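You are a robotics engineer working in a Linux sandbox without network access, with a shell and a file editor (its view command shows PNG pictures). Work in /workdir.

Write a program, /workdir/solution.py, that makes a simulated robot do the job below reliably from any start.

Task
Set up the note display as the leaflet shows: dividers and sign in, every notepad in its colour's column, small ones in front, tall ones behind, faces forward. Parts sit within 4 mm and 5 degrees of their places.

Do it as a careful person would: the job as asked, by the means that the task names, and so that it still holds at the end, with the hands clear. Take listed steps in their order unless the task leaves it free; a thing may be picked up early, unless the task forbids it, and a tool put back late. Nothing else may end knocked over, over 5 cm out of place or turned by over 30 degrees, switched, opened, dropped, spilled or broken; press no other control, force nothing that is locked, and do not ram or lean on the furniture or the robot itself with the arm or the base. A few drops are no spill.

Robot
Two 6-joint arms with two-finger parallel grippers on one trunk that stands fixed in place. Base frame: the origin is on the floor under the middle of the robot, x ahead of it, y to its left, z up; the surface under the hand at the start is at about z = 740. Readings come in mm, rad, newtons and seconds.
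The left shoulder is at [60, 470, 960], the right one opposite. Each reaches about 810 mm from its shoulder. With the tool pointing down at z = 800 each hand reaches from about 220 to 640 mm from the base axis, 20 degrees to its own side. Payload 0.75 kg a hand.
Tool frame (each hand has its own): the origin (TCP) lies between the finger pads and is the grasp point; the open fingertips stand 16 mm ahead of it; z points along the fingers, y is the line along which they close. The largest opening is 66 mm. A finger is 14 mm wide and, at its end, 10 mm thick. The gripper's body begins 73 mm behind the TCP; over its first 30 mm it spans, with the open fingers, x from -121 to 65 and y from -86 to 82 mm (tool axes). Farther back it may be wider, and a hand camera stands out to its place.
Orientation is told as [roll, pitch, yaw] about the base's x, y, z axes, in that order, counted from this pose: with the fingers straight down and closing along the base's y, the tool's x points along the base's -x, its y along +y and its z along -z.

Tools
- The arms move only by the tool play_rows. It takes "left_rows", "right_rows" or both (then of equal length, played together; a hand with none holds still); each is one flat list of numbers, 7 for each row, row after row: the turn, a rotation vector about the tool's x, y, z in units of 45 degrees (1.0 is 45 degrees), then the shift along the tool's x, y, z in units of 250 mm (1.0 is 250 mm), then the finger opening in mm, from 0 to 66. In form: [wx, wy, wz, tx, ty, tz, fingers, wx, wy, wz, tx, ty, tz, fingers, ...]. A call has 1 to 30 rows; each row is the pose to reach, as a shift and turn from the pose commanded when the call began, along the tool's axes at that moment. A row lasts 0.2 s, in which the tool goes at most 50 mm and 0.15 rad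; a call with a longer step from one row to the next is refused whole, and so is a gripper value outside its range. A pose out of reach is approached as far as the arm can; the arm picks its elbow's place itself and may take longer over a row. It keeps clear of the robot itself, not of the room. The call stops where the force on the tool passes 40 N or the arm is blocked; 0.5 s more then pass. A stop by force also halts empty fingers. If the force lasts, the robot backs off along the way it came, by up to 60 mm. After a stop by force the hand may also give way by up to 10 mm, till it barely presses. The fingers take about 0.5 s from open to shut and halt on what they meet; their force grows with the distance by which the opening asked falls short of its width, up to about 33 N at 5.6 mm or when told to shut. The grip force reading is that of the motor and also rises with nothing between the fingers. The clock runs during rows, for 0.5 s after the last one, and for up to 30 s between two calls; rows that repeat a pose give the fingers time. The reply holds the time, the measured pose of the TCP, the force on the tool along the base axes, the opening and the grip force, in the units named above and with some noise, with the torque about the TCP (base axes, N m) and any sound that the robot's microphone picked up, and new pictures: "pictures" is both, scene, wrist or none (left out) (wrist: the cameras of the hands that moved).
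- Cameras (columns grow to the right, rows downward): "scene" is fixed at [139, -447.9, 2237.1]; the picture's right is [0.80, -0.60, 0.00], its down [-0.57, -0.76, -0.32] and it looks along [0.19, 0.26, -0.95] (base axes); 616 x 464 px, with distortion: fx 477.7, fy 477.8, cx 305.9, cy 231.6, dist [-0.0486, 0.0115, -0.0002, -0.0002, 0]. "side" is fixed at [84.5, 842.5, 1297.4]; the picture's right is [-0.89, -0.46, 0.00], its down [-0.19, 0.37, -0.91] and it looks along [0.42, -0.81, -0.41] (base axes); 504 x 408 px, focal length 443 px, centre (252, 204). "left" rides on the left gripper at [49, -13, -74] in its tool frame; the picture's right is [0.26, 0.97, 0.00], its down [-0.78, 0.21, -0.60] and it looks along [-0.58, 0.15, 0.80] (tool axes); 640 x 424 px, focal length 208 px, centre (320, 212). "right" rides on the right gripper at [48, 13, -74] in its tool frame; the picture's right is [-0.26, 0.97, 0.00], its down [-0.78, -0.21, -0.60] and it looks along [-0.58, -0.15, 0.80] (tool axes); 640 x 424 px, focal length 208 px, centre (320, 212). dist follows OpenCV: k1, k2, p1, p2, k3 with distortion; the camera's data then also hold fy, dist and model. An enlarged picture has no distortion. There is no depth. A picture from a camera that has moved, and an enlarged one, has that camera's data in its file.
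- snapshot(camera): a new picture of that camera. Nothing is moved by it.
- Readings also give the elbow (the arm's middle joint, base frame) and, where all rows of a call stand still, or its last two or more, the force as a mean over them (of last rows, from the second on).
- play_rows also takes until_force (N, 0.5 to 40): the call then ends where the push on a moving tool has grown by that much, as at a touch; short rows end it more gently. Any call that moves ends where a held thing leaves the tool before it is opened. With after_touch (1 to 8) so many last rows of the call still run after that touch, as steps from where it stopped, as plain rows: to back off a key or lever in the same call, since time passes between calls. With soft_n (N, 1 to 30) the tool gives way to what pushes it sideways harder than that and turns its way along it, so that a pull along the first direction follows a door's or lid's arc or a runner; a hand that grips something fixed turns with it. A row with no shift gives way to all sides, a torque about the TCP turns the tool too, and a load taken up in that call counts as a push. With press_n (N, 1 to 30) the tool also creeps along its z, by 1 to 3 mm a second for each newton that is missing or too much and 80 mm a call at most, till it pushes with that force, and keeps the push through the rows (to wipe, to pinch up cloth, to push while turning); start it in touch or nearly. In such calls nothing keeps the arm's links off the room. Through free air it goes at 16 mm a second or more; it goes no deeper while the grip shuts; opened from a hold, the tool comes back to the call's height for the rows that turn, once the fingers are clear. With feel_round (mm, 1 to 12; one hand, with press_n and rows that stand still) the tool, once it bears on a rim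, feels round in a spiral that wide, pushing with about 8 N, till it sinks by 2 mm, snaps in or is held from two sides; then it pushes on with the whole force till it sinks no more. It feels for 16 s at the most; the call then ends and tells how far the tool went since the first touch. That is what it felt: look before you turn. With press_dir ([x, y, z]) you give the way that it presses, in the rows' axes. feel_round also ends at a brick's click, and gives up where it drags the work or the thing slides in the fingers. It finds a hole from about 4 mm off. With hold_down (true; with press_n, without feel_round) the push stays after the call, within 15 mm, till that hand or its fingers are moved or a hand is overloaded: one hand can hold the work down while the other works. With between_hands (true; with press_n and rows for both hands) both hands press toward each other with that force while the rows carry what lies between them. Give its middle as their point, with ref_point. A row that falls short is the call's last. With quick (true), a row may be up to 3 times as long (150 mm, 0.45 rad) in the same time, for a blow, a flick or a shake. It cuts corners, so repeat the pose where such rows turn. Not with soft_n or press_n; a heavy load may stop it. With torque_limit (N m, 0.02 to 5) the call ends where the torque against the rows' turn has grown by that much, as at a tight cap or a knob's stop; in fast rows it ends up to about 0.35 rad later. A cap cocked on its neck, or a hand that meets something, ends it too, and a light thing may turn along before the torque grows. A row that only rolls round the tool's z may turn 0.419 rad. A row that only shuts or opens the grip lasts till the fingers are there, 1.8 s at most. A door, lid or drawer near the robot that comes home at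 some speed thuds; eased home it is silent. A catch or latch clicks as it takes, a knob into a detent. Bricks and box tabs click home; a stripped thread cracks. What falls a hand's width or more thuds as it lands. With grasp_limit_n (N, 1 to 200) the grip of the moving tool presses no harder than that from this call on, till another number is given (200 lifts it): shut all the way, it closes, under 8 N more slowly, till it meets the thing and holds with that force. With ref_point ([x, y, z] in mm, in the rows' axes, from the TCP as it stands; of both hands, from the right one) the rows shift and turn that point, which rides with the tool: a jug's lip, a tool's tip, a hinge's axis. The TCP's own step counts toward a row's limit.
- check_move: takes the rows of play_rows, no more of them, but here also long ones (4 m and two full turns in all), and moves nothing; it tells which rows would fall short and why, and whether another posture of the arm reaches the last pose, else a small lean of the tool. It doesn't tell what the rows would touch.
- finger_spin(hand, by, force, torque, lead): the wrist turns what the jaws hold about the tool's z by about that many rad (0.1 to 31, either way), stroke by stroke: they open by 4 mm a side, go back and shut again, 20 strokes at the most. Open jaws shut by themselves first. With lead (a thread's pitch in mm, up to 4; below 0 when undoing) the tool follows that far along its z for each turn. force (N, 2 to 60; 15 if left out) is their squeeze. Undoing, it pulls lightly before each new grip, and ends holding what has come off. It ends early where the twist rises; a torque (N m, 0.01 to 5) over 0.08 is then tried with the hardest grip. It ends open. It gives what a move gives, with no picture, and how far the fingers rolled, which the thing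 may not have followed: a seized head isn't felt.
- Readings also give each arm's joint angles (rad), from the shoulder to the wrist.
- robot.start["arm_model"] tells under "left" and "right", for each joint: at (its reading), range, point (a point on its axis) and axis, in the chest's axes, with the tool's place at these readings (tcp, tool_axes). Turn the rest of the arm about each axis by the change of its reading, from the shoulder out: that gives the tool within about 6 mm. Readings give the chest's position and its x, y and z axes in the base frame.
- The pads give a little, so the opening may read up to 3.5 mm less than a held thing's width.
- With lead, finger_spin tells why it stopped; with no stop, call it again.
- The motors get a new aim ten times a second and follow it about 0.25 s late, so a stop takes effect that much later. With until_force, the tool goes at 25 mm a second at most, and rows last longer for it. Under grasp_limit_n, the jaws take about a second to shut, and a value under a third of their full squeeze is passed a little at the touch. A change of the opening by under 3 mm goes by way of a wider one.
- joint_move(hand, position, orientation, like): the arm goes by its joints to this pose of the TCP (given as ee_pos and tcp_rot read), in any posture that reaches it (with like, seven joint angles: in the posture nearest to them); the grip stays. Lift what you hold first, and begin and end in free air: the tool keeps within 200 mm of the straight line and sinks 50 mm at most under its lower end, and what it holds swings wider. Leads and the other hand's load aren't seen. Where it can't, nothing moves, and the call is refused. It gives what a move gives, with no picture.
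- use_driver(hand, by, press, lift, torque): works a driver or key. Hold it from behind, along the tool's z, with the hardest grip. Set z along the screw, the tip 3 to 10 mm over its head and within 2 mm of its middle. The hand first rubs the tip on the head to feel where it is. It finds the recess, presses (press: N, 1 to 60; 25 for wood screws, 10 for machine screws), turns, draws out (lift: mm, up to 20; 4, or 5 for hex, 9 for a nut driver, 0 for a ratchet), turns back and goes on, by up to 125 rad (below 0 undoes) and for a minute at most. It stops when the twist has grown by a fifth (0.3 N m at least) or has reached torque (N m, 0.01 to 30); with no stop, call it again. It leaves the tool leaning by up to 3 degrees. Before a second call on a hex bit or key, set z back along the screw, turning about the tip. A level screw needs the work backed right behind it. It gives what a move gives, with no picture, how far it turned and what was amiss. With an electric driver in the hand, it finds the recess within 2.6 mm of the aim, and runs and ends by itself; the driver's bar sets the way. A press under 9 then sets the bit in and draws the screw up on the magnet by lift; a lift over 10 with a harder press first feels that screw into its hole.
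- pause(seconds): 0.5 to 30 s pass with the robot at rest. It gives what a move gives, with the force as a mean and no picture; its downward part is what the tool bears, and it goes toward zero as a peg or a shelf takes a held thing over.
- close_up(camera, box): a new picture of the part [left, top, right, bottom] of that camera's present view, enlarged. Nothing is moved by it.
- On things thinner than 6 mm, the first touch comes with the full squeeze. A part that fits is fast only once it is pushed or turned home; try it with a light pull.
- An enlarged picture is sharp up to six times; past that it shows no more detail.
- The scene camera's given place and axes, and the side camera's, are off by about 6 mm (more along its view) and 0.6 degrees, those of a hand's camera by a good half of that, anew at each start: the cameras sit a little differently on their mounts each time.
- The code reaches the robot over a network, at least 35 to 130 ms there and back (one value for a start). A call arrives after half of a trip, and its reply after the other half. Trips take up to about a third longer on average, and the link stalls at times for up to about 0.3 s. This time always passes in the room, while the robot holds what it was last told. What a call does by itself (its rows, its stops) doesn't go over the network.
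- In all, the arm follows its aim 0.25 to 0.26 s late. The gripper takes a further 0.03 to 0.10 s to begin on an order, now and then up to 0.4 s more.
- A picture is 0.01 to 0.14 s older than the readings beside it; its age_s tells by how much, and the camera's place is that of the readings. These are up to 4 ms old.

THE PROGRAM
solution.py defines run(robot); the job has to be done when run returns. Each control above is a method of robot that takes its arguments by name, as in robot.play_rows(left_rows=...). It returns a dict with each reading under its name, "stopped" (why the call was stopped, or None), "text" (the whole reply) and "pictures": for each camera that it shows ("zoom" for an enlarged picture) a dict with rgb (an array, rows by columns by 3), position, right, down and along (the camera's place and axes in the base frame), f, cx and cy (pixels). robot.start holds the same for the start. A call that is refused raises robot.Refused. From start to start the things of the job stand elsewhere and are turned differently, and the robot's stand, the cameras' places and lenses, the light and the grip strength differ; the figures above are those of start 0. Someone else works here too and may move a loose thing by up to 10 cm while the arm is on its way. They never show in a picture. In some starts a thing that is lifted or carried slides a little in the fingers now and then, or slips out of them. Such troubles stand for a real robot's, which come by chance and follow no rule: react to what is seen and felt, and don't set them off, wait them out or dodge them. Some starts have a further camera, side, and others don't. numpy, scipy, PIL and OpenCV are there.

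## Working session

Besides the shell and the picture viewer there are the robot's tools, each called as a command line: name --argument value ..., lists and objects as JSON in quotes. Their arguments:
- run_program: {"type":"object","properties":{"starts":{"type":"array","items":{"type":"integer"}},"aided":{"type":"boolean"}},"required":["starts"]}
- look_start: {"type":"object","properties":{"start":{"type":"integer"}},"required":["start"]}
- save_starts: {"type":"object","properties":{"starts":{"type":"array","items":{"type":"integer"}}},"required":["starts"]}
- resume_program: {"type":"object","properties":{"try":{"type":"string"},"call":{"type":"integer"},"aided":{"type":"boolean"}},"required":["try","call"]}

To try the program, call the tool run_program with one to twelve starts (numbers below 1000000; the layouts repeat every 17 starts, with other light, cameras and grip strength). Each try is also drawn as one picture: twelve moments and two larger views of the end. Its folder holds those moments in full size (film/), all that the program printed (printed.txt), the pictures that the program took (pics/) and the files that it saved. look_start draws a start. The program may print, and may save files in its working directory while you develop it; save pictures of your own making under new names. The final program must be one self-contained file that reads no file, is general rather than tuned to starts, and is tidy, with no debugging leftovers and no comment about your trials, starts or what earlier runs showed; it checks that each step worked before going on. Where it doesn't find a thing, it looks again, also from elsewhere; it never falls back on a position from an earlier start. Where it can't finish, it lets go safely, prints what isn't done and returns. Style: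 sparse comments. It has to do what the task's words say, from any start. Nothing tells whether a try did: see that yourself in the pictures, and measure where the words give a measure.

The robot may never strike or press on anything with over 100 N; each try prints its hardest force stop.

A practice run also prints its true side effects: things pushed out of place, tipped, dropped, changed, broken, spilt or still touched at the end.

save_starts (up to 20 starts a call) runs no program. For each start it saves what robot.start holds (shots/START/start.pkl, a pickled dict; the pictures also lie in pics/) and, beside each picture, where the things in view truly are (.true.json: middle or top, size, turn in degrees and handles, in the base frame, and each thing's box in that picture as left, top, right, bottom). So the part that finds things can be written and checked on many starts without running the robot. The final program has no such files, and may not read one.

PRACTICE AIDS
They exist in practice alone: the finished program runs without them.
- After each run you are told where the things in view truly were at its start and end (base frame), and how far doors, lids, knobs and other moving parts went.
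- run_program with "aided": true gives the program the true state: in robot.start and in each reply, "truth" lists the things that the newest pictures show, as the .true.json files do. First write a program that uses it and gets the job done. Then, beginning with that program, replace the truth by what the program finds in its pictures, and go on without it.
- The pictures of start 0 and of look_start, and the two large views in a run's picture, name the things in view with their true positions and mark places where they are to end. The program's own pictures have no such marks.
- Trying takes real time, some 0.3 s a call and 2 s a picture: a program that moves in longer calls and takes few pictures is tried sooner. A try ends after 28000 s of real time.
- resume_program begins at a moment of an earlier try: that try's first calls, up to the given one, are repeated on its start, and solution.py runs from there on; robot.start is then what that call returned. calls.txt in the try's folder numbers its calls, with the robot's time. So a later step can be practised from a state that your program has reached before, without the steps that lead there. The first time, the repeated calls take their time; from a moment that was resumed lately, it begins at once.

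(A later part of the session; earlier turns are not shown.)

```bash
cd /workdir; cat src/f_world.py src/g_plan.py
```

```text
# ---------------------------------------------------------------- the table and what stands on it

class Part(Node):
    def __init__(self, kind, rack, x):
        super().__init__(shift(x, 0, 6), rack, SHAPES[kind])
        self.kind, self.rack, self.home, self.goal, self.placed = kind, rack, self.T, None, False

    def __str__(self):
        return f'{self.colour} {self.kind} notepad' if self.kind in ROWS else self.kind


def corners(xs, ys, zs):
    return np.array(list(itertools.product(xs, ys, zs)), float)


def match_colours(samples):
    """The order of the four colours that suits these four samples best, whatever the colour of the light."""
    seen = np.log(np.array(samples, float) + 5) @ CHROMA
    meant = np.log([PAINT[c] for c in COLOURS]) @ CHROMA
    seen, meant = seen - seen.mean(0), meant - meant.mean(0)
    rated = sorted((-(seen * meant[list(p)]).sum() / (norm(seen) * norm(meant) + 1e-9), p) for p in itertools.permutations(range(4)))
    return [COLOURS[i] for i in rated[0][1]], -rated[0][0]


class World:
    def __init__(self, robot):
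        self.robot = robot
        self.arms = self.left, self.right = Arm(robot, 'left'), Arm(robot, 'right')
        self.display = Node(np.eye(4), None, SHAPES['display'])
        self.racks, self.parts = [], []
        pads = [(kind, x) for kind, x in zip(np.repeat(['small', 'square', 'tall'], 2), range(-100, 101, 40))]
        for name, content in (('pad rack', pads), ('pad rack', pads), ('divider rack', [('divider', x) for x in (-30, 0, 30)]),
                              ('sign rack', [('sign', 0)])):
            self.racks.append(Node(np.eye(4), None, SHAPES[name]))
            self.parts += [Part(str(kind), self.racks[-1], x) for kind, x in content]
        self.room = [Node(np.eye(4), self.display, shape) for shape in ROOM] + [Node(np.eye(4), None, STAND)]
        self.scene = Node(np.eye(4))

    def other(self, arm):
        return self.left if arm is self.right else self.right

    def things(self):
        return [self.display] + self.racks + self.parts

    def group(self, root):
        return [node for node in self.things() if node.under(root)]

    def bodies(self):
        return self.things() + self.left.bodies + self.right.bodies

    def park_pose(self, arm):
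        return shift(130, -200 * arm.side, 1100) @ turn(z=60 * arm.side) @ pose(DOWN)

    def scene_view(self):
        picture = self.robot.snapshot(camera='scene')['pictures']['scene']
        if not self.scene.T[:3, 3].any():
            self.scene.T = camera_pose(picture)
        return View(picture, self.scene)

    def find(self, wide, root, view, xs, ys, yaws):
        """Finds a thing in a view; failing that, in new pictures of the patches around."""
        bodies = self.group(root)
        score, best = comb(view, root, bodies, xs, ys, yaws), root.T
        for dx, dy in ((0, 0), (0, 1), (0, -1), (-1, 0), (1, 0)):
            if score > .6:
                break
            at = np.add(xs, dx * 130), np.add(ys, dy * 130)
            again = close_view(self.robot, 'scene', wide, corners(at[0] + [-110, 110], at[1] + [-110, 110], (TABLE, TABLE + 120)))
            rating = comb(again, root, bodies, *at, yaws, count=8)
            if rating > score + .03:
                score, best, view = rating, root.T, again
        root.T = best
        if score < .42:
            raise Trouble('a rack or the display was not found')
        return view

    def survey(self):
        for arm in self.arms:
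            arm.jump(self.park_pose(arm))
        wide = self.scene_view()

        def patch(xs, ys):
            return close_view(self.robot, 'scene', wide, corners(xs, ys, (TABLE, TABLE + 120)))

        views = [self.find(wide, self.display, patch((320, 660), (-400, 120)), (380, 600), (-260, 20), range(-9, 10, 3))]
        x, y = self.display.T[:2, 3]
        left, right = patch((x - 210, x + 150), (y + 170, y + 500)), patch((x - 210, x + 180), (y - 530, y - 170))
        for rack, view, xs, ys, yaws in zip(self.racks, (left, right, right, left),
                                            ((-160, 60), (-160, 60), (-190, 150), (-160, 80)),
                                            ((220, 320), (-320, -220), (-490, -320), (320, 490)),
                                            (range(-12, 13, 3), range(-12, 13, 3), range(-142, -37, 4), range(45, 136, 3))):
            views.append(self.find(wide, rack, view, np.add(xs, x), np.add(ys, y), yaws))
        self.name_colours(views[1:3])
        for root in [self.display] + self.racks:
            eye, p = self.scene.T[:3, 3], root.T[:3, 3]
            root.T = shift(*(p + (p - eye) * (TABLE - p[2]) / (p[2] - eye[2]))) @ turn(z=rotvec(root.T)[2] / DEG)
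        free = [(self.scene, spread(.7, (7, 7, 12)))] + [(root, spread((0, 0, 3), (20, 20, 0))) for root in [self.display] + self.racks]
        fit = Fit(list(dict.fromkeys(views)), self.things(), free).refine((5, 4, 3), 7.)
        trace('survey', fit.score, [round(fit.share(self.group(r)), 2) for r in [self.display] + self.racks], self.display.T[:3, 3], fit.d[:6], [p.colour for p in self.parts[:12]])  # dev

    def assign(self, columns):
        """Gives each part its place and lists them in the leaflet's order."""
        order = []
        dividers = sorted((p for p in self.parts if p.kind == 'divider'), key=lambda p: -p.world()[1, 3])
        for part, y in zip(dividers, (PITCH, 0, -PITCH)):
            part.goal = Node(shift(-.6, y, 10.2) @ turn(z=-90), self.display)
            order.append(part)
        for kind, (x, z) in ROWS.items():
            for k, colour in enumerate(columns):
                part = next(p for p in self.parts if (p.kind, p.colour) == (kind, colour))
                part.goal = Node(shift(x, (1.5 - k) * PITCH - .3 * np.sign(1.5 - k) * (k in (0, 3)), z), self.display)
                order.append(part)
        self.parts[-1].goal = Node(shift(77.1, 0, 150), self.display)
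        return order + self.parts[-1:]

    def name_colours(self, views):
        for kind in ROWS:
            pads, samples = [p for p in self.parts if p.kind == kind], []
            for pad in pads:
                view, top = views[self.racks.index(pad.rack)], BLOCKS[kind]
                spots = np.vstack([corners((-3, -1), range(-32, 33, 4), [top]), corners([-4.7], range(-32, 33, 8), range(25, int(top), 5))])
                px = view.pixel(apply(pad.world(), spots))
                depth, body, solid, normal = cast(self.scene.T[:3, 3], view.rays(px), self.group(pad.rack))
                rgb = view.colours(px[(body == self.group(pad.rack).index(pad)) & (solid == 0)] if (solid == 0).sum() > 9 else px)
                samples.append(np.median(rgb[np.argsort(-rgb.max(1))[:max(8, len(rgb) // 2)]], 0))
            colours, rating = match_colours(samples)
            trace('colours', kind, colours, rating)  # dev
            for pad, colour in zip(pads, colours):
                pad.colour = colour

    def calibrate(self, arm):
        """Finds from the fingers in its pictures how the hand's camera sits on its mount."""
        doubt = spread(.6, 4.)
        for opening in (66, 24):
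            if arm.grip != opening:
                arm.squeeze(opening)
            view = arm.view()
            fit = Fit([view], arm.bodies, [(arm.camera, doubt)]).search()
            fit.views = [view, arm.view(apply(arm.tool.T, corners((-15, 15), (-opening / 2 - 18, opening / 2 + 18), (-20, 22))))]
            doubt = fit.refine((3, 3)).spread_of(arm.camera) * 1.5
            trace('mount', arm.hand, fit.score, deg(arm.camera.T), overlay('mount', fit.views[1], arm.bodies))  # dev
        arm.squeeze(0)
        arm.squeeze(0)
        arm.empty_force = arm.force
        trace('empty', arm.force, arm.opening)  # dev

    def look(self, arms, part=None, doubt=None, close=None, search=False):
        """Fits the hands' true poses, the racks and, within its spread of doubt, one part to new pictures."""
        views, bodies = [arm.view() for arm in arms], self.bodies()
        before, state = [arm.tool.T for arm in arms], state_of(self)  # dev
        fixed = [node for node in self.things() if node is not part and not any(node is arm.held for arm in self.arms)]
        frames = [(arm.tool, arm.doubt()) for arm in arms] + [(rack, spread((0, 0, .3), (.8, .8, 0))) for rack in self.racks]
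        loose = [(part, doubt)] if part else []
        fit, scenery = Fit(views, bodies, frames + loose, self.things()), Fit(views, bodies, frames, fixed)
        if search or max(norm(L[:3]) for tool, L in frames) > 2 * DEG or scenery.refine((7, 4), 7.).score < .55:
            scenery.set(scenery.d * 0)
            scenery.search()
        if close is not None:
            views += [arm.view(close()) for arm in arms]
            scenery.refine((4,), 7.)
        fit.set(np.r_[scenery.d, Fit(views, bodies, loose, [part]).search().d if part else []])
        fit.refine((3,))
        fit.good = all(fit.share(fixed, arm.camera) > .38 for arm in arms)
        for arm, T in zip(arms, before):  # dev
            trace('  look', arm.hand, fit.share(fixed, arm.camera), deg(inv(T) @ arm.tool.T), [(round(fit.share([n], arm.camera), 2), deg(inv(fit.rest[-1]) @ n.T).round(1).tolist(), truth_error(n)) for n, L in loose], overlay(arm.hand, views[arms.index(arm) - len(arms)], self.bodies(), self.things()))  # dev
        remember(self, views, state, fit.free)  # dev
        if fit.good:
            for arm in arms:
                arm.learn(fit.spread_of(arm.tool))
        else:
            fit.set(fit.d * 0)
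        return fit

    def read_labels(self, arm):
        """The colours of the columns, from the labels on the display's front."""
        D = self.display.T
        view = arm.view(apply(D, corners([-76], (-180, 180), (0, 32))))
        samples = []
        for k in range(4):
            px = view.pixel(apply(D, corners([-76.3], np.arange(-34, 35, 2) + (1.5 - k) * PITCH, range(8, 27, 2))))
            rgb = view.colours(px)
            samples.append(np.median(rgb[np.argsort(-rgb.max(1))[:len(rgb) * 2 // 3]], 0))
        trace('labels', *match_colours(samples), overlay('labels', view, self.bodies(), self.things()))  # dev
        return match_colours(samples)


# ---------------------------------------------------------------- choosing the grasps

class Grasp:
    """The fingertips' place on a part, and the tool's tilt in the part's plane (above 0 it points along +y)."""

    def __init__(self, arm, part, tip, tilt, side, thick, flip=False, lean=0., cost=0.):
        self.arm, self.thick = arm, thick
        self.tilt, self.flip = tilt, flip  # dev
        self.T = (shift(*tip) @ turn(y=lean) @ turn(x=tilt * side) @ turn(z=side * (-90 if flip else 90))
                  @ pose(DOWN) @ shift(z=-16))
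        self.opening, self.parting = thick + (14 if thick < 2 else 11), thick + 8
        self.cost = cost + .5 * (tilt / 60) ** 2 + .5 * flip + .4 * (self.T[1, 3] / (.7 * part.shape.hi[1])) ** 2

    def __str__(self):  # dev
        return f'{self.arm.hand} tilt {self.tilt} flip {self.flip} thick {self.thick} at {self.T[:3, 3].round()}'  # dev


def grasps(arm, part):
    side, found = arm.side, []
    if part.kind == 'divider':
        for tilt, (y, z) in itertools.product(range(15, 56, 5), ((8, 77), (-12, 63), (-30, 52))):
            found.append(Grasp(arm, part, (0, y, z), tilt, 1, 4.8, cost=(8 - y) / 80))
    elif part.kind == 'sign':
        for tilt, y in itertools.product(range(10, 61, 10), (0, 25, 50)):
            found.append(Grasp(arm, part, (0, -side * y, 60), tilt, side, 4.))
    else:
        block, ((x0, z0), (x1, top)) = BLOCKS[part.kind], HEADERS[part.kind]
        slope = (x1 - x0) / (top - z0)
        for tilt, y, flip in itertools.product(range(0, 61, 10), (-10, 0, 10, 20), (False, True)):
            if tilt <= 20 or not flip:
                z = max(block + 6 + 4 * np.sin(tilt * DEG), top - 8 - 18 * np.cos(tilt * DEG))
                found.append(Grasp(arm, part, (x0 + slope * (z - z0), -side * y, z), tilt, side, .5, flip, slope / DEG))
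        for tilt, y in itertools.product(range(20, 61, 10), (8, 16, 22)):
            found.append(Grasp(arm, part, (0, -side * y, block - 17), tilt, side, 9.3, cost=.1))
    return found


def tight(room, wanted=9.):
    return np.inf if room < 0 else 6 * (max(0, wanted - room) / wanted) ** 2


class Planner:
    def __init__(self, world):
        self.world = world

    def obstacles(self, part):
        return [node for node in self.world.things() if node is not part] + self.world.room

    def cost(self, grasp, part, W, lift, opening):
        """How awkward it is to hold the part so at this pose and straight above it."""
        arm, T = grasp.arm, W @ grasp.T
        stretch = max(arm.joints.stretch(raised(T, h)) for h in (0, lift))
        if stretch > 605:
            return np.inf
        hand = arm.ghost(T, opening)
        room = min(clearance(hand, self.obstacles(part), 10), clearance(hand[:1], [Node(W, None, part.shape)], 10) + 6)
        return tight(room) + .5 * (max(0, stretch - 555) / 20) ** 2

    def strain(self, grasp, W, lift):
        """How near the arm comes to a straight elbow or wrist, at this pose of the part and straight above it."""
        postures = [grasp.arm.best_posture(raised(W @ grasp.T, h)) for h in (0, lift)]
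        if any(q is None for q in postures) or postures[0][4] * postures[1][4] < 0 and abs(postures[0][3]) < 1.2:
            return np.inf
        return max(8 * max(0, 1 - abs(q[4]) / .35) ** 2 + 12 * max(0, 1 - (q[2] - .2) / .8) ** 2 for q in postures)

    def endings(self, grasp, part):
        """The least cost of letting go at the part's place, and the pose for it in the place's frame."""
        options = []
        most = {'tall': 2, 'square': 3.5, 'small': 4.5}.get(part.kind, 0)
        for height, lean, cost in ((1.5, 0, 0), (4, 0, .4), (2.5, .55, .6), (7, 0, 1.2), (4, 1, 1.6), (7, .55, 1.8), (7, 1, 2.4)):
            if not options or min(options)[0] > cost:
                E = shift(z=height) @ turn(y=-lean * most)
                cost += self.cost(grasp, part, part.goal.world() @ E, MOUTHS[part.kind][0] + 10, grasp.parting)
                options.append((cost, height, lean, E))
        best = min(options, key=lambda o: o[:3])
        return best[0], best[3]

    def meeting(self, part, give, take):
        """The cost of passing the part on between these grasps, and its pose for that."""
        a, b = give.arm.ghost(give.T, give.opening + 6), take.arm.ghost(take.T, take.opening + 6)
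        cost = tight(clearance(a, b, 24) - 6, 18.)
        if not np.isfinite(cost):
            return cost, None
        D, options = self.world.display.T, []
        for x, y, z in itertools.product((-135, -100), (-60, -20, 20), (150, 190)):
            W = pose(D[:3, :3], (D[0, 3] + x, y, TABLE + z + 75 - part.shape.hi[2] * .7))
            stretch = max(g.arm.joints.stretch(W @ g.T) for g in (give, take))
            options.append(((max(0, stretch - 520) / 30) ** 2 + (z > 150) * .3 + (x < -100) * .1, len(options), W))
        best = np.inf, None
        for extra, i, W in sorted(options)[:8]:
            bodies = [Node(W, None, part.shape)] + [n for g in (give, take) for n in g.arm.ghost(W @ g.T, g.opening)]
            if cost + extra < best[0] and clearance(bodies, self.obstacles(part)) > 20:
                extra += sum(max(self.strain(g, W @ g.T @ shift(z=z) @ inv(g.T), 0) for z in (0, -55)) for g in (give, take))
                best = min(best, (cost + extra, W), key=lambda o: o[0])
        return best

    def plan(self, part):
        """The grasp to pick with, the one to put with, the pose of letting go, and that of passing on if they differ."""
        W, goal, picks, puts = part.world(), part.goal.world(), [], []
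        for grasp in [g for arm in self.world.arms for g in grasps(arm, part)]:
            picks.append((grasp.cost + self.cost(grasp, part, W, 50, grasp.opening), grasp))
            cost, E = self.endings(grasp, part)
            puts.append((grasp.cost + cost, grasp, E))
        direct = [(a + b - g.cost, g, g, E) for (a, g), (b, same, E) in zip(picks, puts)]
        passed = [(a + b + 3, g, h, E) for a, g in picks for b, h, E in puts if g.arm is not h.arm and np.isfinite(a + b)]
        best, known = (np.inf,), {}
        for cost, give, take, E in sorted(direct + passed, key=lambda o: o[0]):
            if cost >= best[0]:
                break
            if give is not take and clearance(give.arm.ghost(give.T, give.opening), take.arm.ghost(take.T, take.opening), 8) < 8:
                continue
            for key, arguments in (((give, 0), (give, W, 50)), ((take, 1), (take, goal @ E, MOUTHS[part.kind][0] + 10))):
                if key not in known:
                    known[key] = self.strain(*arguments)
            cost += known[give, 0] + known[take, 1]
            if cost < best[0]:
                extra, spot = (0, None) if give is take else self.meeting(part, give, take)
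                if cost + extra < best[0]:
                    best = cost + extra, give, take, E, spot
        if len(best) == 1:
            raise Trouble(f'no grasp found for the {part}')
        trace('PLAN', part, best[0], '|', best[1], '|', best[2] if best[4] is not None else '', '|', deg(best[3])[[1, 5]], best[4][:3, 3] if best[4] is not None else '')  # dev
        return best[1:]

    def post(self, arm, target, normal, busy):
        """A pose from which this hand's camera sees a face at the target well, clear of the busy bodies."""
        options, obstacles = [], self.obstacles(None) + busy
        for heading, dip, distance in itertools.product(range(5, 66, 15), range(25, 56, 10), (240, 290, 340, 400)):
            frame = turn(z=heading * arm.side) @ turn(y=dip)
            T = shift(*target) @ frame @ shift(-distance) @ turn(y=14 - 90) @ pose(DOWN) @ shift(-48, 0, 74)
            cost = 4 * (1 - abs(frame[:3, 0] @ normal)) ** 2 + distance / 300 + (max(0, arm.joints.stretch(T) - 540) / 30) ** 2
            options.append((cost + norm(gap(arm.tool.T, T) * WEIGHTS) / 2000, len(options), T))
        best = np.inf, None
        for cost, i, T in sorted(options):
            if cost >= best[0]:
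                break
            q = arm.best_posture(T)
            if q is not None:
                cost += tight(clearance(arm.ghost_at(q), obstacles, 60) - 20, 40.) + 3 * max(0, 1 - q[4] / .35)
                best = min(best, (cost, T), key=lambda o: o[0])
        trace('  post', arm.hand, best[0], target, best[1][:3, 3] if best[1] is not None else None)  # dev
        if best[1] is None:
            raise Trouble('no place found to watch from')
        return best[1]

    def route(self, arm, T):
        """Postures that take the hand, with what it holds, through free air to this pose."""
        goal = arm.best_posture(T)
        if goal is None:
            goal = arm.posture(T)
        obstacles = self.obstacles(arm.held) + self.world.other(arm).bodies

        def room(q):
            return clearance(arm.ghost_at(q), obstacles)

        def lifted(q, height):
            T = raised(arm.true_pose(q), height)
            out = apply(T, arm.joints.wrist) - arm.joints.shoulder
            return arm.posture(shift(*(-out[:2] * max(0, norm(out) - 585) / norm(out[:2]) * 1.1)) @ T, q)

        ends, best = (room(arm.q), room(goal)), (-np.inf, None)
        for up, down in ((0, 0), (0, 40), (40, 40), (80, 40), (40, 80), (90, 90), (140, 90), (90, 140), (160, 160)):
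            path = arm.swing(*[lifted(q, h) for q, h in ((arm.q, up), (goal, down)) if h], goal)
            dense = np.array([np.interp(np.arange(0, len(path) - 1, .5), np.arange(len(path)), a) for a in path.T]).T
            spare = np.inf
            for q in dense:
                away = [np.abs(q - end).max() * 60 for end in (arm.q, goal)]
                spare = min(spare, room(q) - min(22, *np.add(ends, away) - 2))
                if spare < min(best[0], 0):
                    break
            if spare > best[0]:
                best = spare, path
            if spare >= 0:
                break
        trace('  route', arm.hand, up, down, best[0], len(best[1]), np.array(ends))  # dev
        return best[1]
```

```bash
cd /workdir; cat src/h_job.py src/y_dev.py tr.sh
```

```text
# ---------------------------------------------------------------- the job

def around(part, low, high, margin=14):
    ys = part.shape.lo[1] - 10, part.shape.hi[1] + 10
    return lambda: apply(part.world(), corners((-margin, margin), ys, (low, high)))


class Job:
    def __init__(self, robot):
        self.world = World(robot)
        self.planner = Planner(self.world)

    def travel(self, arm, T):
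        if not arm.follow(self.planner.route(arm, T)):
            raise Trouble('the arm was stopped on its way')
        trace('  arrived', arm.hand, deg(inv(T) @ arm.tool.T), arm.q)  # dev

    def rest(self, arm):
        T = shift(270, -270 * arm.side, 1060) @ turn(x=25 * arm.side) @ turn(z=70 * arm.side) @ pose(DOWN)
        if norm(gap(arm.tool.T, T)[3:]) > 30:
            self.travel(arm, T)

    def make_way(self, arm, *poses):
        """Sends the other hand away if it is near these poses."""
        other = self.world.other(arm)
        if other.held is None and min(norm(gap(other.tool.T, T)[3:]) for T in poses) < 380:
            self.rest(other)

    def watch(self, arm, target, normal, busy):
        arm.grip = 66.
        self.travel(arm, self.planner.post(arm, target, normal, busy))
        if not any(self.world.look([arm], search=again).good for again in (False, True)):
            raise Trouble('the display is not in sight')

    def look_at_held(self, arms, low=-20, high=None, moved=False):
        """Finds how the part lies in the first hand. That hand sees it edge on, so only a second one tells it all."""
        part = arms[0].held
        grip, before = inv(part.T)[:3, 3], part.T
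        close = around(part, low, part.shape.hi[2] if high is None else high)
        if len(arms) == 1:
            if self.world.look(arms, part, spread((.3, .7, .7), (.4, .3, 1), grip), close).share([part]) < .6:
                part.T = before
            return
        usual = spread((2, 1.2, 1), (.5, 2, 2), grip) if moved else spread((1, .7, .7), (.4, 1, 1), grip)
        for doubt, enough in ((usual, .62), (spread((10, 1.5, 1.5), (.7, 7, 8), grip), .45)):
            part.T = before
            fit = self.world.look(arms, part, doubt, close)
            if fit.good and fit.share([part], arms[1].camera) > enough:
                return
        raise Trouble(f'the {part} is not seen in the hand')

    def close_in(self, arms, part, grasp, back, doubt):
        """Brings the open fingers from a little way off to their place on the part, and shuts them."""
        arm = grasp.arm

        def goal(distance=0):
            return shift(*back * distance) @ part.world() @ grasp.T

        arm.grip = grasp.opening
        self.travel(arm, goal(55))
        for _ in range(3):
            before = inv(arm.tool.T) @ goal()
            fit = self.world.look(arms, part, doubt, around(part, 15, part.shape.hi[2]))
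            if not fit.good or fit.share([part], arm.camera) < .42:
                raise Lost(f'the {part} is not where it was')
            change = gap(before, inv(arm.tool.T) @ goal())
            arm.line(goal(36))
            if norm(change[3:]) < 3 and norm(change[:3]) < 2 * DEG:
                break
        arm.settle(goal(36), (0, 0, 16), (1.5, 2, 4), 1.5, 2)
        arm.line(goal(2), step=12)
        arm.settle(goal(), (0, 0, 10), (1.2, .8, 1.3) if part.kind in ('divider', 'sign') else (.8, 1.6, 1.3), .8, 4)
        arm.squeeze(0)
        trace('CLOSED', part, arm.opening, arm.force, deg(inv(goal()) @ arm.tool.T))  # dev
        if abs(arm.opening - grasp.thick) > 1.8 or not arm.grips():
            raise Lost(f'the fingers did not shut on the {part} as they should')
        off = untwist(inv(grasp.T) @ inv(part.world()) @ arm.tool.T) * [0, 1, 0, 1, 0, 1]
        part.parent, part.T, arm.held = arm.tool, inv(grasp.T @ twist(off)), part

    def pick(self, part, grasp):
        """Takes the part and draws it straight up out of its slot."""
        arm = grasp.arm
        self.make_way(arm, part.world() @ grasp.T, arm.tool.T)
        self.close_in([arm], part, grasp, UP, spread((.3, 1.5, .7), (1, .7, .3)))
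        within = (.7, 1.2, 5) if part.kind in ROWS else (1.2, .7, 5)
        for height in (11, 24, 45):
            def goal():
                return raised(part.rack.T @ part.home, height) @ inv(part.T)

            arm.line(goal(), step=4)
            if height == 11:
                self.look_at_held([arm])
            if height < 45:
                arm.settle(goal(), part.T[:3, 3], within, 1., 3, touching=height < 20)
        self.look_at_held([arm])
        trace('INHAND', arm.force, deg(grasp.T @ part.T), deg(inv(part.rack.T @ part.home) @ part.world()))  # dev

    def pass_on(self, part, give, take, spot):
        giver, taker = give.arm, take.arm
        self.make_way(giver, spot @ give.T)
        self.travel(giver, spot @ inv(part.T))
        self.watch(taker, apply(spot, (0, 0, part.shape.hi[2] / 2)), spot[:3, 0], giver.ghost_at(giver.q))
        self.look_at_held([giver, taker], moved=True)
        trace('INHAND', giver.force, deg(give.T @ part.T))  # dev
        self.close_in([taker, giver], part, take, -(part.world() @ take.T)[:3, 2], spread((.3, .7, .7), (.5, .4, .7), give.T[:3, 3]))
        giver.held = None
        giver.squeeze(give.opening + 6)
        giver.line(giver.tool.T @ shift(z=-75), step=15)

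    def put(self, part, grasp, E):
        arm, (first, last) = grasp.arm, MOUTHS[part.kind]
        arms = [arm, self.world.other(arm)]
        forward = turn(z=90) if part.kind == 'divider' else np.eye(4)

        def goal(height, x=0.):
            return part.goal.world() @ forward @ shift(x, 0, height - E[2, 3]) @ inv(forward) @ E @ inv(part.T)

        def height():
            return apply(inv(part.goal.world()), part.world()[:3, 3])[2]

        def edge(y=0):
            return apply(part.T, (0, y, 0))

        def descend(to, x, point, within, degrees):
            arm.nudge(goal(to, x), edge(point), within, degrees, touching=True)
            trace('  DOWN', to, deg(inv(part.goal.world() @ forward) @ part.world() @ forward))  # dev
            return height() < to + 3.5

        if part.kind in ROWS:
            stages = [(first, -3.5, 0, (2, 1, 3), .8), (last, .3, 0, (.7, 1.2, 2.5), .7)]
        elif part.kind == 'divider':
            stages = [(rim, x, point, within, (.7, .7, .3)) for rim, x, point, within in (
                (first, -3, 50, (1.5, .3, 2.5)), (58.8, -3, 10, (1.5, .5, 3)), (38.9, -3, -30, (1.5, .5, 3)), (last, 0, -60, (.6, .5, 3)))]
        else:
            stages = [(first, 0, 0, (.4, .6, 2.5), (.5, .7, .2))]
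        self.make_way(arm, goal(0), arm.tool.T)
        self.travel(arm, goal(first + 18, -5))
        G = part.goal.world()
        self.watch(arms[1], raised(G, first)[:3, 3], G[:3, 0], arm.ghost_at(arm.q) + arm.ghost_at(arm.posture(goal(0))))
        self.look_at_held(arms, -40, moved=True)
        trace('INHAND', arm.force, deg(grasp.T @ part.T))  # dev
        for rim, x, point, within, degrees in stages:
            for attempt in range(6):
                if height() > rim + 9:
                    arm.line(goal(rim + 5, min(x, -2.5) if part.kind in ROWS else x), step=8, touching=rim < first)
                arm.settle(goal(rim + 4, x), edge(point), within, degrees, 2, touching=rim < first)
                self.look_at_held(arms, -25, 45)
                arm.settle(goal(rim + 4, x), edge(point), within, degrees, 4, touching=rim < first)
                if descend(rim - 7, x, point, within, degrees):
                    break
                self.look_at_held(arms, -25, 45, moved=True)
                trace('BLOCKED', rim, deg(inv(part.goal.world() @ forward) @ part.world() @ forward))  # dev
                arm.line(goal(rim + 5, x), step=8, touching=True)
            else:
                raise Trouble(f'the {part} does not go in')
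        descend(E[2, 3], 0, 0, (1, 1, 2), .7)
        self.look_at_held(arms, 0)
        trace('RELEASE', deg(inv(part.goal.world()) @ part.world()))  # dev
        arm.squeeze(grasp.parting)
        arm.held, part.parent, part.T = None, part.goal, np.eye(4)
        arm.line(raised(arm.tool.T, 45), step=12)
        fit = self.world.look(arms, part, spread((1, 3, 1), (1.5, 1.5, 3)), around(part, 0, part.shape.hi[2]))
        trace('PLACED', part, fit.share([part]), deg(part.T))  # dev
        part.placed = True

    def seek(self, part):
        """Clears the hands and looks for a part that was lost."""
        for arm in self.world.arms:
            arm.held = None
            if arm.grip < 20:
                arm.squeeze(16)
                arm.line(raised(arm.tool.T, 30))
        W = part.world()
        for arm in self.world.arms:
            self.rest(arm)
        scene = self.world.scene_view()  # dev
        overlay('lost', close_view(self.world.robot, 'scene', scene, apply(W, corners((-150, 150), (-150, 150), (-100, 50)))), self.world.bodies(), [part])  # dev
        arm = self.world.left if part.rack.T[1, 3] > self.world.display.T[1, 3] else self.world.right
        part.parent, part.T = part.rack, part.home
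        self.watch(arm, apply(part.world(), (0, 0, 60)), part.world()[:3, 0], self.world.other(arm).bodies)
        fit = self.world.look([arm], part, spread((1, 4, 1), (1.5, 1.5, 1)), around(part, 0, part.shape.hi[2], 40))
        if fit.share([part]) < .55:
            part.T = shift(z=-500)  # dev
            raise Trouble(f'the {part} was lost')

    def do(self, part):
        for _ in range(4):
            give, take, E, spot = self.planner.plan(part)
            try:
                self.pick(part, give)
                if spot is not None:
                    self.pass_on(part, give, take, spot)
                return self.put(part, take, E)
            except Lost as lost:
                trace('LOST', lost, [(a.force, a.opening) for a in self.world.arms], deg(inv(part.rack.T @ part.home) @ part.world()), TRUTH['n'])  # dev
                self.seek(part)
        raise Trouble(f'the {part} could not be held')

    def run(self):
        world, readings = self.world, []
        world.survey()
        for arm in world.arms:
            world.calibrate(arm)
        for arm in world.arms:
            D = world.display.T
            self.watch(arm, apply(D, (-76, -40 * arm.side, 17)), D[:3, 0], world.other(arm).bodies)
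            readings.append(world.read_labels(arm))
            self.rest(arm)
        for part in world.assign(max(readings, key=lambda r: r[1])[0]):
            try:
                self.do(part)
            except Trouble as trouble:
                trace('TROUBLE', trouble, TRUTH['n'])  # dev
                print('Not done:', trouble)
                if any(arm.held for arm in world.arms):
                    return
            trace('clock', world.robot.pause(seconds=.5)['clock'], 'cpu', time.process_time(), 'call', TRUTH['n'])  # dev
        for arm in world.arms:
            self.rest(arm)


def run(robot):
    robot = Spy(robot)  # dev
    try:
        Job(robot).run()
    except Trouble as trouble:
        print('Not done:', trouble)
        trace('TROUBLE', trouble)  # dev
    dump()  # dev


import time, pickle, os
np.set_printoptions(suppress=True, linewidth=200)
T00 = time.process_time()
LOGF = open('trace.txt', 'w') if os.path.basename(os.getcwd()) != 'workdir' else None
def trace(*a):
    a = [str(x).replace("np.float64", "") if isinstance(x, list) else x for x in a]
    print(file=LOGF, flush=True, *[np.round(x, 1).tolist() if isinstance(x, np.ndarray) else round(float(x), 2) if isinstance(x, (float, np.floating)) else x for x in a])
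def deg(T):
    return untwist(T) * np.repeat([1 / DEG, 1], 3)
SHOT = [0]
def overlay(tag, view, bodies, only=None, sc=1.5):
    im = (255 * (np.clip(view.image[:, :, ::-1], 0, 255) / 255) ** .7).astype(np.uint8); im = cv2.resize(im, None, fx=sc, fy=sc, interpolation=cv2.INTER_CUBIC)
    m = Marks(view, bodies, 5, only)
    if len(m.px):
        o, w = m.edges(3); ok = ((np.abs(o) < 1.2) & (w > .1)).any(1)
        for p, k in zip(m.px, ok): cv2.circle(im, tuple(int(v) for v in np.round(((p + .5) * sc - .5) * 16)), 14, (0, 255, 0) if k else (0, 0, 255), -1, cv2.LINE_AA, 4)
    SHOT[0] += 1; os.makedirs('ov', exist_ok=True); cv2.putText(im, '%d %s' % (SHOT[0], tag), (5, 18), 0, .6, (0, 255, 255), 1, cv2.LINE_AA)
    cv2.imwrite('ov/%03d.jpg' % SHOT[0], im)
    return SHOT[0]
MOVES = []
TRUTH = {}
class Spy:
    def __init__(self, robot): self._r = robot; TRUTH['n'] = 0
    def __getattr__(self, name):
        f = getattr(self._r, name)
        if name in ('start', 'Refused'): return f
        def call(**k):
            r = f(**k); TRUTH['n'] += 1
            if name in ('snapshot', 'close_up'): TRUTH['pics'] = TRUTH.get('pics', 0) + 1
            if r.get('truth'):
                t = r['truth']; t = t['things'] if isinstance(t, dict) else t
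                if name == 'snapshot' and k.get('camera') == 'scene' or 'pictures' in r and r['pictures']: TRUTH.setdefault('log', []).append(t)
            return r
        return call
def truth_error(node):
    if 'log' not in TRUTH or not hasattr(node, 'kind'): return ''
    c = apply(node.world(), [{'tall': .1, 'square': 0, 'small': 0}.get(node.kind, 0), 0, {'tall': 66.2, 'square': 50.3, 'small': 37.7, 'divider': 59, 'sign': 42.3}[node.kind]])
    D = node.goal.parent.T
    c = c - D[:3, 3] + [round((D[0, 3] - 25) / 50) * 50 + 25, round((D[1, 3] + 90) / 50) * 50 - 90, 740]
    for t in TRUTH['log'][:-5:-1]:
        d = [c - x['centre'] for x in t if node.kind in x['name']]
        if d and min(map(norm, d)) < 25: return 'T' + str(min(d, key=norm).round(1).tolist())
    return 'T?'
def dump():
    pickle.dump(MOVES, open('moves.pkl', 'wb')); pickle.dump(STATES, open('states.pkl', 'wb'))
STATES = []
def all_nodes(w):
    return [w.scene] + w.things() + [p.goal for p in w.parts] + [n for a in w.arms for n in a.bodies + [a.camera]]
def state_of(w):
    N = all_nodes(w)
    return [None if n is None else (n.T.copy(), None if n.parent is None else N.index(n.parent), n.colour) for n in N]
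def remember(w, views, before, free=()):
    N = all_nodes(w)
    STATES.append(dict(shot=SHOT[0], call=TRUTH.get('n'), views=[(v.n, N.index(v.camera)) for v in views], before=before, after=state_of(w),
                       free=[(N.index(n), L) for n, L in free], truth=TRUTH.get('log', [])[-len(views):], held=[a.held and N.index(a.held) for a in w.arms]))
#!/bin/bash
# usage: tr.sh run start [tail lines]
tail -n ${3:-30} runs/$1_start$2/trace.txt | sed 's/ flip False//g; s/ notepad//; s/-0\.0\b/0/g; s/\b0\.0\b/0/g; s/\.0\b//g; s/\b0\./\./g; s/, / /g; s/[()]//g; s/'"'"'//g' | cut -c1-${4:-170}
```

run_program --starts '[0,1,2,3,5,7]' --aided true

```text
start 0: the program ran to its end; ended at 1719 s after 1134 calls; force stops 0; side effects: none; picture: runs/018_start0/film.png
truly, at the start (base frame, mm): small bagged notepad middle [330.0, 160.0, 784.0], turned -90.0 degrees; small bagged notepad middle [370.0, 160.0, 784.0], turned -90.0 degrees; square bagged notepad middle [410.0, 160.0, 796.0], turned -90.0 degrees; square bagged notepad middle [450.0, 160.0, 796.0], turned -90.0 degrees; tall bagged notepad middle [490.0, 160.0, 812.0], turned -90.0 degrees; tall bagged notepad middle [530.0, 160.0, 812.0], turned -90.0 degrees; small bagged notepad middle [385.0, -340.0, 784.0], turned -90.0 degrees; small bagged notepad middle [425.0, -340.0, 784.0], turned -90.0 degrees; square bagged notepad middle [465.0, -340.0, 796.0], turned -90.0 degrees; square bagged notepad middle [505.0, -340.0, 796.0], turned -90.0 degrees; tall bagged notepad middle [545.0, -340.0, 812.0], turned -90.0 degrees; tall bagged notepad middle [585.0, -340.0, 812.0], turned -90.0 degrees; display divider middle [464.0, -468.0, 805.0], turned -89.0 degrees; display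 divider middle [464.0, -498.0, 805.0], turned -89.0 degrees; display divider middle [465.0, -528.0, 805.0], turned -89.0 degrees; header sign middle [480.0, 282.0, 788.0], turned -14.0 degrees
truly, at the end (base frame, mm): small bagged notepad middle [476.0, -222.0, 788.0], turned -90.0 degrees; small bagged notepad middle [476.0, -47.0, 788.0], turned -90.0 degrees; square bagged notepad middle [516.0, -133.0, 820.0], turned -90.0 degrees; square bagged notepad middle [516.0, 42.0, 820.0], turned -90.0 degrees; tall bagged notepad middle [556.0, -48.0, 856.0], turned -90.0 degrees; tall bagged notepad middle [555.0, -223.0, 856.0], turned -90.0 degrees; small bagged notepad middle [475.0, 43.0, 788.0], turned -90.0 degrees; small bagged notepad middle [476.0, -134.0, 788.0], turned -90.0 degrees; square bagged notepad middle [515.0, -221.0, 820.0], turned -90.0 degrees; square bagged notepad middle [515.0, -47.0, 820.0], turned -90.0 degrees; tall bagged notepad middle [555.0, -134.0, 856.0], turned -90.0 degrees; tall bagged notepad middle [554.0, 42.0, 856.0], turned -90.0 degrees; display divider middle [525.0, -2.0, 809.0], turned -90.0 degrees; display divider middle [523.0, -90.0, 809.0], turned -90.0 degrees; display divider middle [524.0, -178.0, 809.0], turned -90.0 degrees; header sign middle [602.0, -91.0, 937.0], turned -90.0 degrees

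start 1: the program ran to its end; ended at 105 s after 62 calls; force stops 0; side effects: note divider is still touched; picture: runs/018_start1/film.png
truly, at the start (base frame, mm): small bagged notepad middle [313.0, 113.0, 784.0], turned -90.0 degrees; small bagged notepad middle [353.0, 113.0, 784.0], turned -90.0 degrees; square bagged notepad middle [393.0, 112.0, 796.0], turned -90.0 degrees; square bagged notepad middle [433.0, 112.0, 796.0], turned -90.0 degrees; tall bagged notepad middle [473.0, 112.0, 812.0], turned -90.0 degrees; tall bagged notepad middle [513.0, 112.0, 812.0], turned -90.0 degrees; small bagged notepad middle [357.0, -400.0, 784.0], turned -86.0 degrees; small bagged notepad middle [397.0, -397.0, 784.0], turned -86.0 degrees; square bagged notepad middle [437.0, -394.0, 796.0], turned -86.0 degrees; square bagged notepad middle [477.0, -391.0, 796.0], turned -86.0 degrees; tall bagged notepad middle [517.0, -388.0, 812.0], turned -86.0 degrees; tall bagged notepad middle [557.0, -385.0, 812.0], turned -86.0 degrees; display divider middle [414.0, -493.0, 805.0], turned -94.0 degrees; display divider middle [412.0, -523.0, 805.0], turned -94.0 degrees; display divider middle [409.0, -553.0, 805.0], turned -94.0 degrees; header sign middle [445.0, 240.0, 788.0], turned -3.0 degrees
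truly, at the end (base frame, mm): small bagged notepad middle [313.0, 113.0, 784.0], turned -90.0 degrees; small bagged notepad middle [353.0, 113.0, 784.0], turned -90.0 degrees; square bagged notepad middle [393.0, 112.0, 796.0], turned -90.0 degrees; square bagged notepad middle [433.0, 112.0, 796.0], turned -90.0 degrees; tall bagged notepad middle [473.0, 112.0, 812.0], turned -90.0 degrees; tall bagged notepad middle [513.0, 112.0, 812.0], turned -90.0 degrees; small bagged notepad middle [357.0, -400.0, 784.0], turned -86.0 degrees; small bagged notepad middle [397.0, -397.0, 784.0], turned -86.0 degrees; square bagged notepad middle [437.0, -394.0, 796.0], turned -86.0 degrees; square bagged notepad middle [477.0, -391.0, 796.0], turned -86.0 degrees; tall bagged notepad middle [517.0, -388.0, 812.0], turned -86.0 degrees; tall bagged notepad middle [557.0, -385.0, 812.0], turned -86.0 degrees; display divider middle [472.0, -50.0, 927.0], turned -89.0 degrees; display divider middle [411.0, -520.0, 805.0], turned -94.0 degrees; display divider middle [409.0, -550.0, 805.0], turned -94.0 degrees; header sign middle [445.0, 240.0, 788.0], turned -3.0 degrees
Not done: the divider is not seen in the hand

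start 2: the program ran to its end; ended at 1681 s after 1087 calls; force stops 0; side effects: none; picture: runs/018_start2/film.png
truly, at the start (base frame, mm): small bagged notepad middle [374.0, 72.0, 784.0], turned -89.0 degrees; small bagged notepad middle [414.0, 73.0, 784.0], turned -89.0 degrees; square bagged notepad middle [454.0, 74.0, 796.0], turned -89.0 degrees; square bagged notepad middle [494.0, 75.0, 796.0], turned -89.0 degrees; tall bagged notepad middle [534.0, 76.0, 812.0], turned -89.0 degrees; tall bagged notepad middle [574.0, 77.0, 812.0], turned -89.0 degrees; small bagged notepad middle [382.0, -445.0, 784.0], turned -90.0 degrees; small bagged notepad middle [422.0, -445.0, 784.0], turned -90.0 degrees; square bagged notepad middle [462.0, -445.0, 796.0], turned -90.0 degrees; square bagged notepad middle [502.0, -445.0, 796.0], turned -90.0 degrees; tall bagged notepad middle [542.0, -444.0, 812.0], turned -90.0 degrees; tall bagged notepad middle [582.0, -444.0, 812.0], turned -90.0 degrees; display divider middle [348.0, -553.0, 805.0], turned -81.0 degrees; display divider middle [352.0, -582.0, 805.0], turned -81.0 degrees; display divider middle [357.0, -612.0, 805.0], turned -81.0 degrees; header sign middle [464.0, 225.0, 788.0], turned -27.0 degrees
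truly, at the end (base frame, mm): small bagged notepad middle [426.0, -322.0, 788.0], turned -90.0 degrees; small bagged notepad middle [426.0, -145.0, 788.0], turned -90.0 degrees; square bagged notepad middle [465.0, -234.0, 820.0], turned -90.0 degrees; square bagged notepad middle [465.0, -58.0, 820.0], turned -90.0 degrees; tall bagged notepad middle [506.0, -146.0, 856.0], turned -90.0 degrees; tall bagged notepad middle [506.0, -323.0, 856.0], turned -90.0 degrees; small bagged notepad middle [426.0, -59.0, 788.0], turned -90.0 degrees; small bagged notepad middle [425.0, -233.0, 788.0], turned -90.0 degrees; square bagged notepad middle [466.0, -323.0, 820.0], turned -90.0 degrees; square bagged notepad middle [466.0, -145.0, 820.0], turned -90.0 degrees; tall bagged notepad middle [504.0, -233.0, 856.0], turned -90.0 degrees; tall bagged notepad middle [505.0, -56.0, 856.0], turned -90.0 degrees; display divider middle [475.0, -102.0, 809.0], turned -90.0 degrees; display divider middle [474.0, -190.0, 809.0], turned -90.0 degrees; display divider middle [475.0, -278.0, 809.0], turned -90.0 degrees; header sign middle [553.0, -189.0, 937.0], turned -90.0 degrees

start 3: the program ran to its end; ended at 1764 s after 1183 calls; force stops 0; side effects: none; picture: runs/018_start3/film.png
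truly, at the start (base frame, mm): small bagged notepad middle [396.0, 186.0, 784.0], turned -96.0 degrees; small bagged notepad middle [436.0, 181.0, 784.0], turned -96.0 degrees; square bagged notepad middle [475.0, 177.0, 796.0], turned -96.0 degrees; square bagged notepad middle [515.0, 172.0, 796.0], turned -96.0 degrees; tall bagged notepad middle [555.0, 168.0, 812.0], turned -96.0 degrees; tall bagged notepad middle [595.0, 163.0, 812.0], turned -96.0 degrees; small bagged notepad middle [379.0, -353.0, 784.0], turned -90.0 degrees; small bagged notepad middle [419.0, -353.0, 784.0], turned -90.0 degrees; square bagged notepad middle [459.0, -353.0, 796.0], turned -90.0 degrees; square bagged notepad middle [499.0, -352.0, 796.0], turned -90.0 degrees; tall bagged notepad middle [539.0, -352.0, 812.0], turned -90.0 degrees; tall bagged notepad middle [579.0, -352.0, 812.0], turned -90.0 degrees; display divider middle [581.0, -489.0, 805.0], turned -125.0 degrees; display divider middle [564.0, -514.0, 805.0], turned -125.0 degrees; display divider middle [546.0, -538.0, 805.0], turned -125.0 degrees; header sign middle [490.0, 284.0, 788.0], turned -3.0 degrees
truly, at the end (base frame, mm): small bagged notepad middle [476.0, -221.0, 788.0], turned -90.0 degrees; small bagged notepad middle [476.0, -46.0, 788.0], turned -90.0 degrees; square bagged notepad middle [516.0, -132.0, 820.0], turned -90.0 degrees; square bagged notepad middle [516.0, 42.0, 820.0], turned -90.0 degrees; tall bagged notepad middle [556.0, -45.0, 856.0], turned -90.0 degrees; tall bagged notepad middle [555.0, -222.0, 856.0], turned -90.0 degrees; small bagged notepad middle [476.0, 43.0, 788.0], turned -89.0 degrees; small bagged notepad middle [476.0, -133.0, 788.0], turned -90.0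 degrees; square bagged notepad middle [516.0, -221.0, 820.0], turned -90.0 degrees; square bagged notepad middle [516.0, -45.0, 820.0], turned -90.0 degrees; tall bagged notepad middle [554.0, -133.0, 856.0], turned -90.0 degrees; tall bagged notepad middle [555.0, 44.0, 856.0], turned -90.0 degrees; display divider middle [524.0, -2.0, 809.0], turned -90.0 degrees; display divider middle [523.0, -90.0, 809.0], turned -90.0 degrees; display divider middle [523.0, -178.0, 809.0], turned -90.0 degrees; header sign middle [603.0, -90.0, 937.0], turned -90.0 degrees

start 5: the program ran to its end; ended at 1475 s after 986 calls; force stops 0; side effects: note sign is still touched; picture: runs/018_start5/film.png
truly, at the start (base frame, mm): small bagged notepad middle [279.0, 129.0, 784.0], turned -89.0 degrees; small bagged notepad middle [319.0, 130.0, 784.0], turned -89.0 degrees; square bagged notepad middle [359.0, 131.0, 796.0], turned -89.0 degrees; square bagged notepad middle [399.0, 131.0, 796.0], turned -89.0 degrees; tall bagged notepad middle [439.0, 132.0, 812.0], turned -89.0 degrees; tall bagged notepad middle [479.0, 132.0, 812.0], turned -89.0 degrees; small bagged notepad middle [299.0, -403.0, 784.0], turned -87.0 degrees; small bagged notepad middle [339.0, -401.0, 784.0], turned -87.0 degrees; square bagged notepad middle [378.0, -399.0, 796.0], turned -87.0 degrees; square bagged notepad middle [418.0, -397.0, 796.0], turned -87.0 degrees; tall bagged notepad middle [458.0, -396.0, 812.0], turned -87.0 degrees; tall bagged notepad middle [498.0, -394.0, 812.0], turned -87.0 degrees; display divider middle [446.0, -534.0, 805.0], turned -99.0 degrees; display divider middle [441.0, -564.0, 805.0], turned -99.0 degrees; display divider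 middle [437.0, -594.0, 805.0], turned -99.0 degrees; header sign middle [378.0, 242.0, 788.0], turned 1.0 degrees
truly, at the end (base frame, mm): small bagged notepad middle [448.0, -393.0, 793.0], turned 54.0 degrees; small bagged notepad middle [376.0, -96.0, 788.0], turned -90.0 degrees; square bagged notepad middle [416.0, -184.0, 820.0], turned -90.0 degrees; square bagged notepad middle [415.0, -7.0, 820.0], turned -90.0 degrees; tall bagged notepad middle [455.0, -97.0, 856.0], turned -89.0 degrees; tall bagged notepad middle [447.0, -271.0, 856.0], turned -90.0 degrees; small bagged notepad middle [375.0, -9.0, 788.0], turned -90.0 degrees; small bagged notepad middle [376.0, -183.0, 788.0], turned -90.0 degrees; square bagged notepad middle [415.0, -272.0, 820.0], turned -90.0 degrees; square bagged notepad middle [416.0, -95.0, 820.0], turned -90.0 degrees; tall bagged notepad middle [454.0, -183.0, 856.0], turned -90.0 degrees; tall bagged notepad middle [454.0, -10.0, 856.0], turned -90.0 degrees; display divider middle [424.0, -52.0, 809.0], turned -90.0 degrees; display divider middle [424.0, -140.0, 809.0], turned -90.0 degrees; display divider middle [423.0, -228.0, 809.0], turned -90.0 degrees; header sign middle [326.0, -58.0, 954.0], turned -90.0 degrees
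Not done: the pink small notepad was lost
Not done: the sign is not seen in the hand

start 7: the program ran to its end; ended at 1766 s after 1170 calls; force stops 0; side effects: none; picture: runs/018_start7/film.png
truly, at the start (base frame, mm): small bagged notepad middle [306.0, 172.0, 784.0], turned -95.0 degrees; small bagged notepad middle [346.0, 169.0, 784.0], turned -95.0 degrees; square bagged notepad middle [386.0, 166.0, 796.0], turned -95.0 degrees; square bagged notepad middle [426.0, 163.0, 796.0], turned -95.0 degrees; tall bagged notepad middle [466.0, 159.0, 812.0], turned -95.0 degrees; tall bagged notepad middle [506.0, 156.0, 812.0], turned -95.0 degrees; small bagged notepad middle [370.0, -348.0, 784.0], turned -87.0 degrees; small bagged notepad middle [410.0, -346.0, 784.0], turned -87.0 degrees; square bagged notepad middle [449.0, -344.0, 796.0], turned -87.0 degrees; square bagged notepad middle [489.0, -342.0, 796.0], turned -87.0 degrees; tall bagged notepad middle [529.0, -341.0, 812.0], turned -87.0 degrees; tall bagged notepad middle [569.0, -339.0, 812.0], turned -87.0 degrees; display divider middle [385.0, -450.0, 805.0], turned -84.0 degrees; display divider middle [388.0, -479.0, 805.0], turned -84.0 degrees; display divider middle [391.0, -509.0, 805.0], turned -84.0 degrees; header sign middle [394.0, 318.0, 788.0], turned 12.0 degrees
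truly, at the end (base frame, mm): small bagged notepad middle [376.0, -223.0, 788.0], turned -90.0 degrees; small bagged notepad middle [376.0, -47.0, 788.0], turned -90.0 degrees; square bagged notepad middle [416.0, -134.0, 820.0], turned -90.0 degrees; square bagged notepad middle [415.0, 42.0, 820.0], turned -90.0 degrees; tall bagged notepad middle [456.0, -46.0, 856.0], turned -90.0 degrees; tall bagged notepad middle [454.0, -223.0, 856.0], turned -90.0 degrees; small bagged notepad middle [376.0, 41.0, 788.0], turned -90.0 degrees; small bagged notepad middle [376.0, -133.0, 788.0], turned -90.0 degrees; square bagged notepad middle [415.0, -222.0, 820.0], turned -90.0 degrees; square bagged notepad middle [416.0, -45.0, 820.0], turned -90.0 degrees; tall bagged notepad middle [455.0, -132.0, 856.0], turned -90.0 degrees; tall bagged notepad middle [447.0, 41.0, 856.0], turned -90.0 degrees; display divider middle [425.0, -2.0, 809.0], turned -90.0 degrees; display divider middle [425.0, -90.0, 809.0], turned -90.0 degrees; display divider middle [424.0, -178.0, 809.0], turned -90.0 degrees; header sign middle [502.0, -90.0, 937.0], turned -90.0 degrees
```

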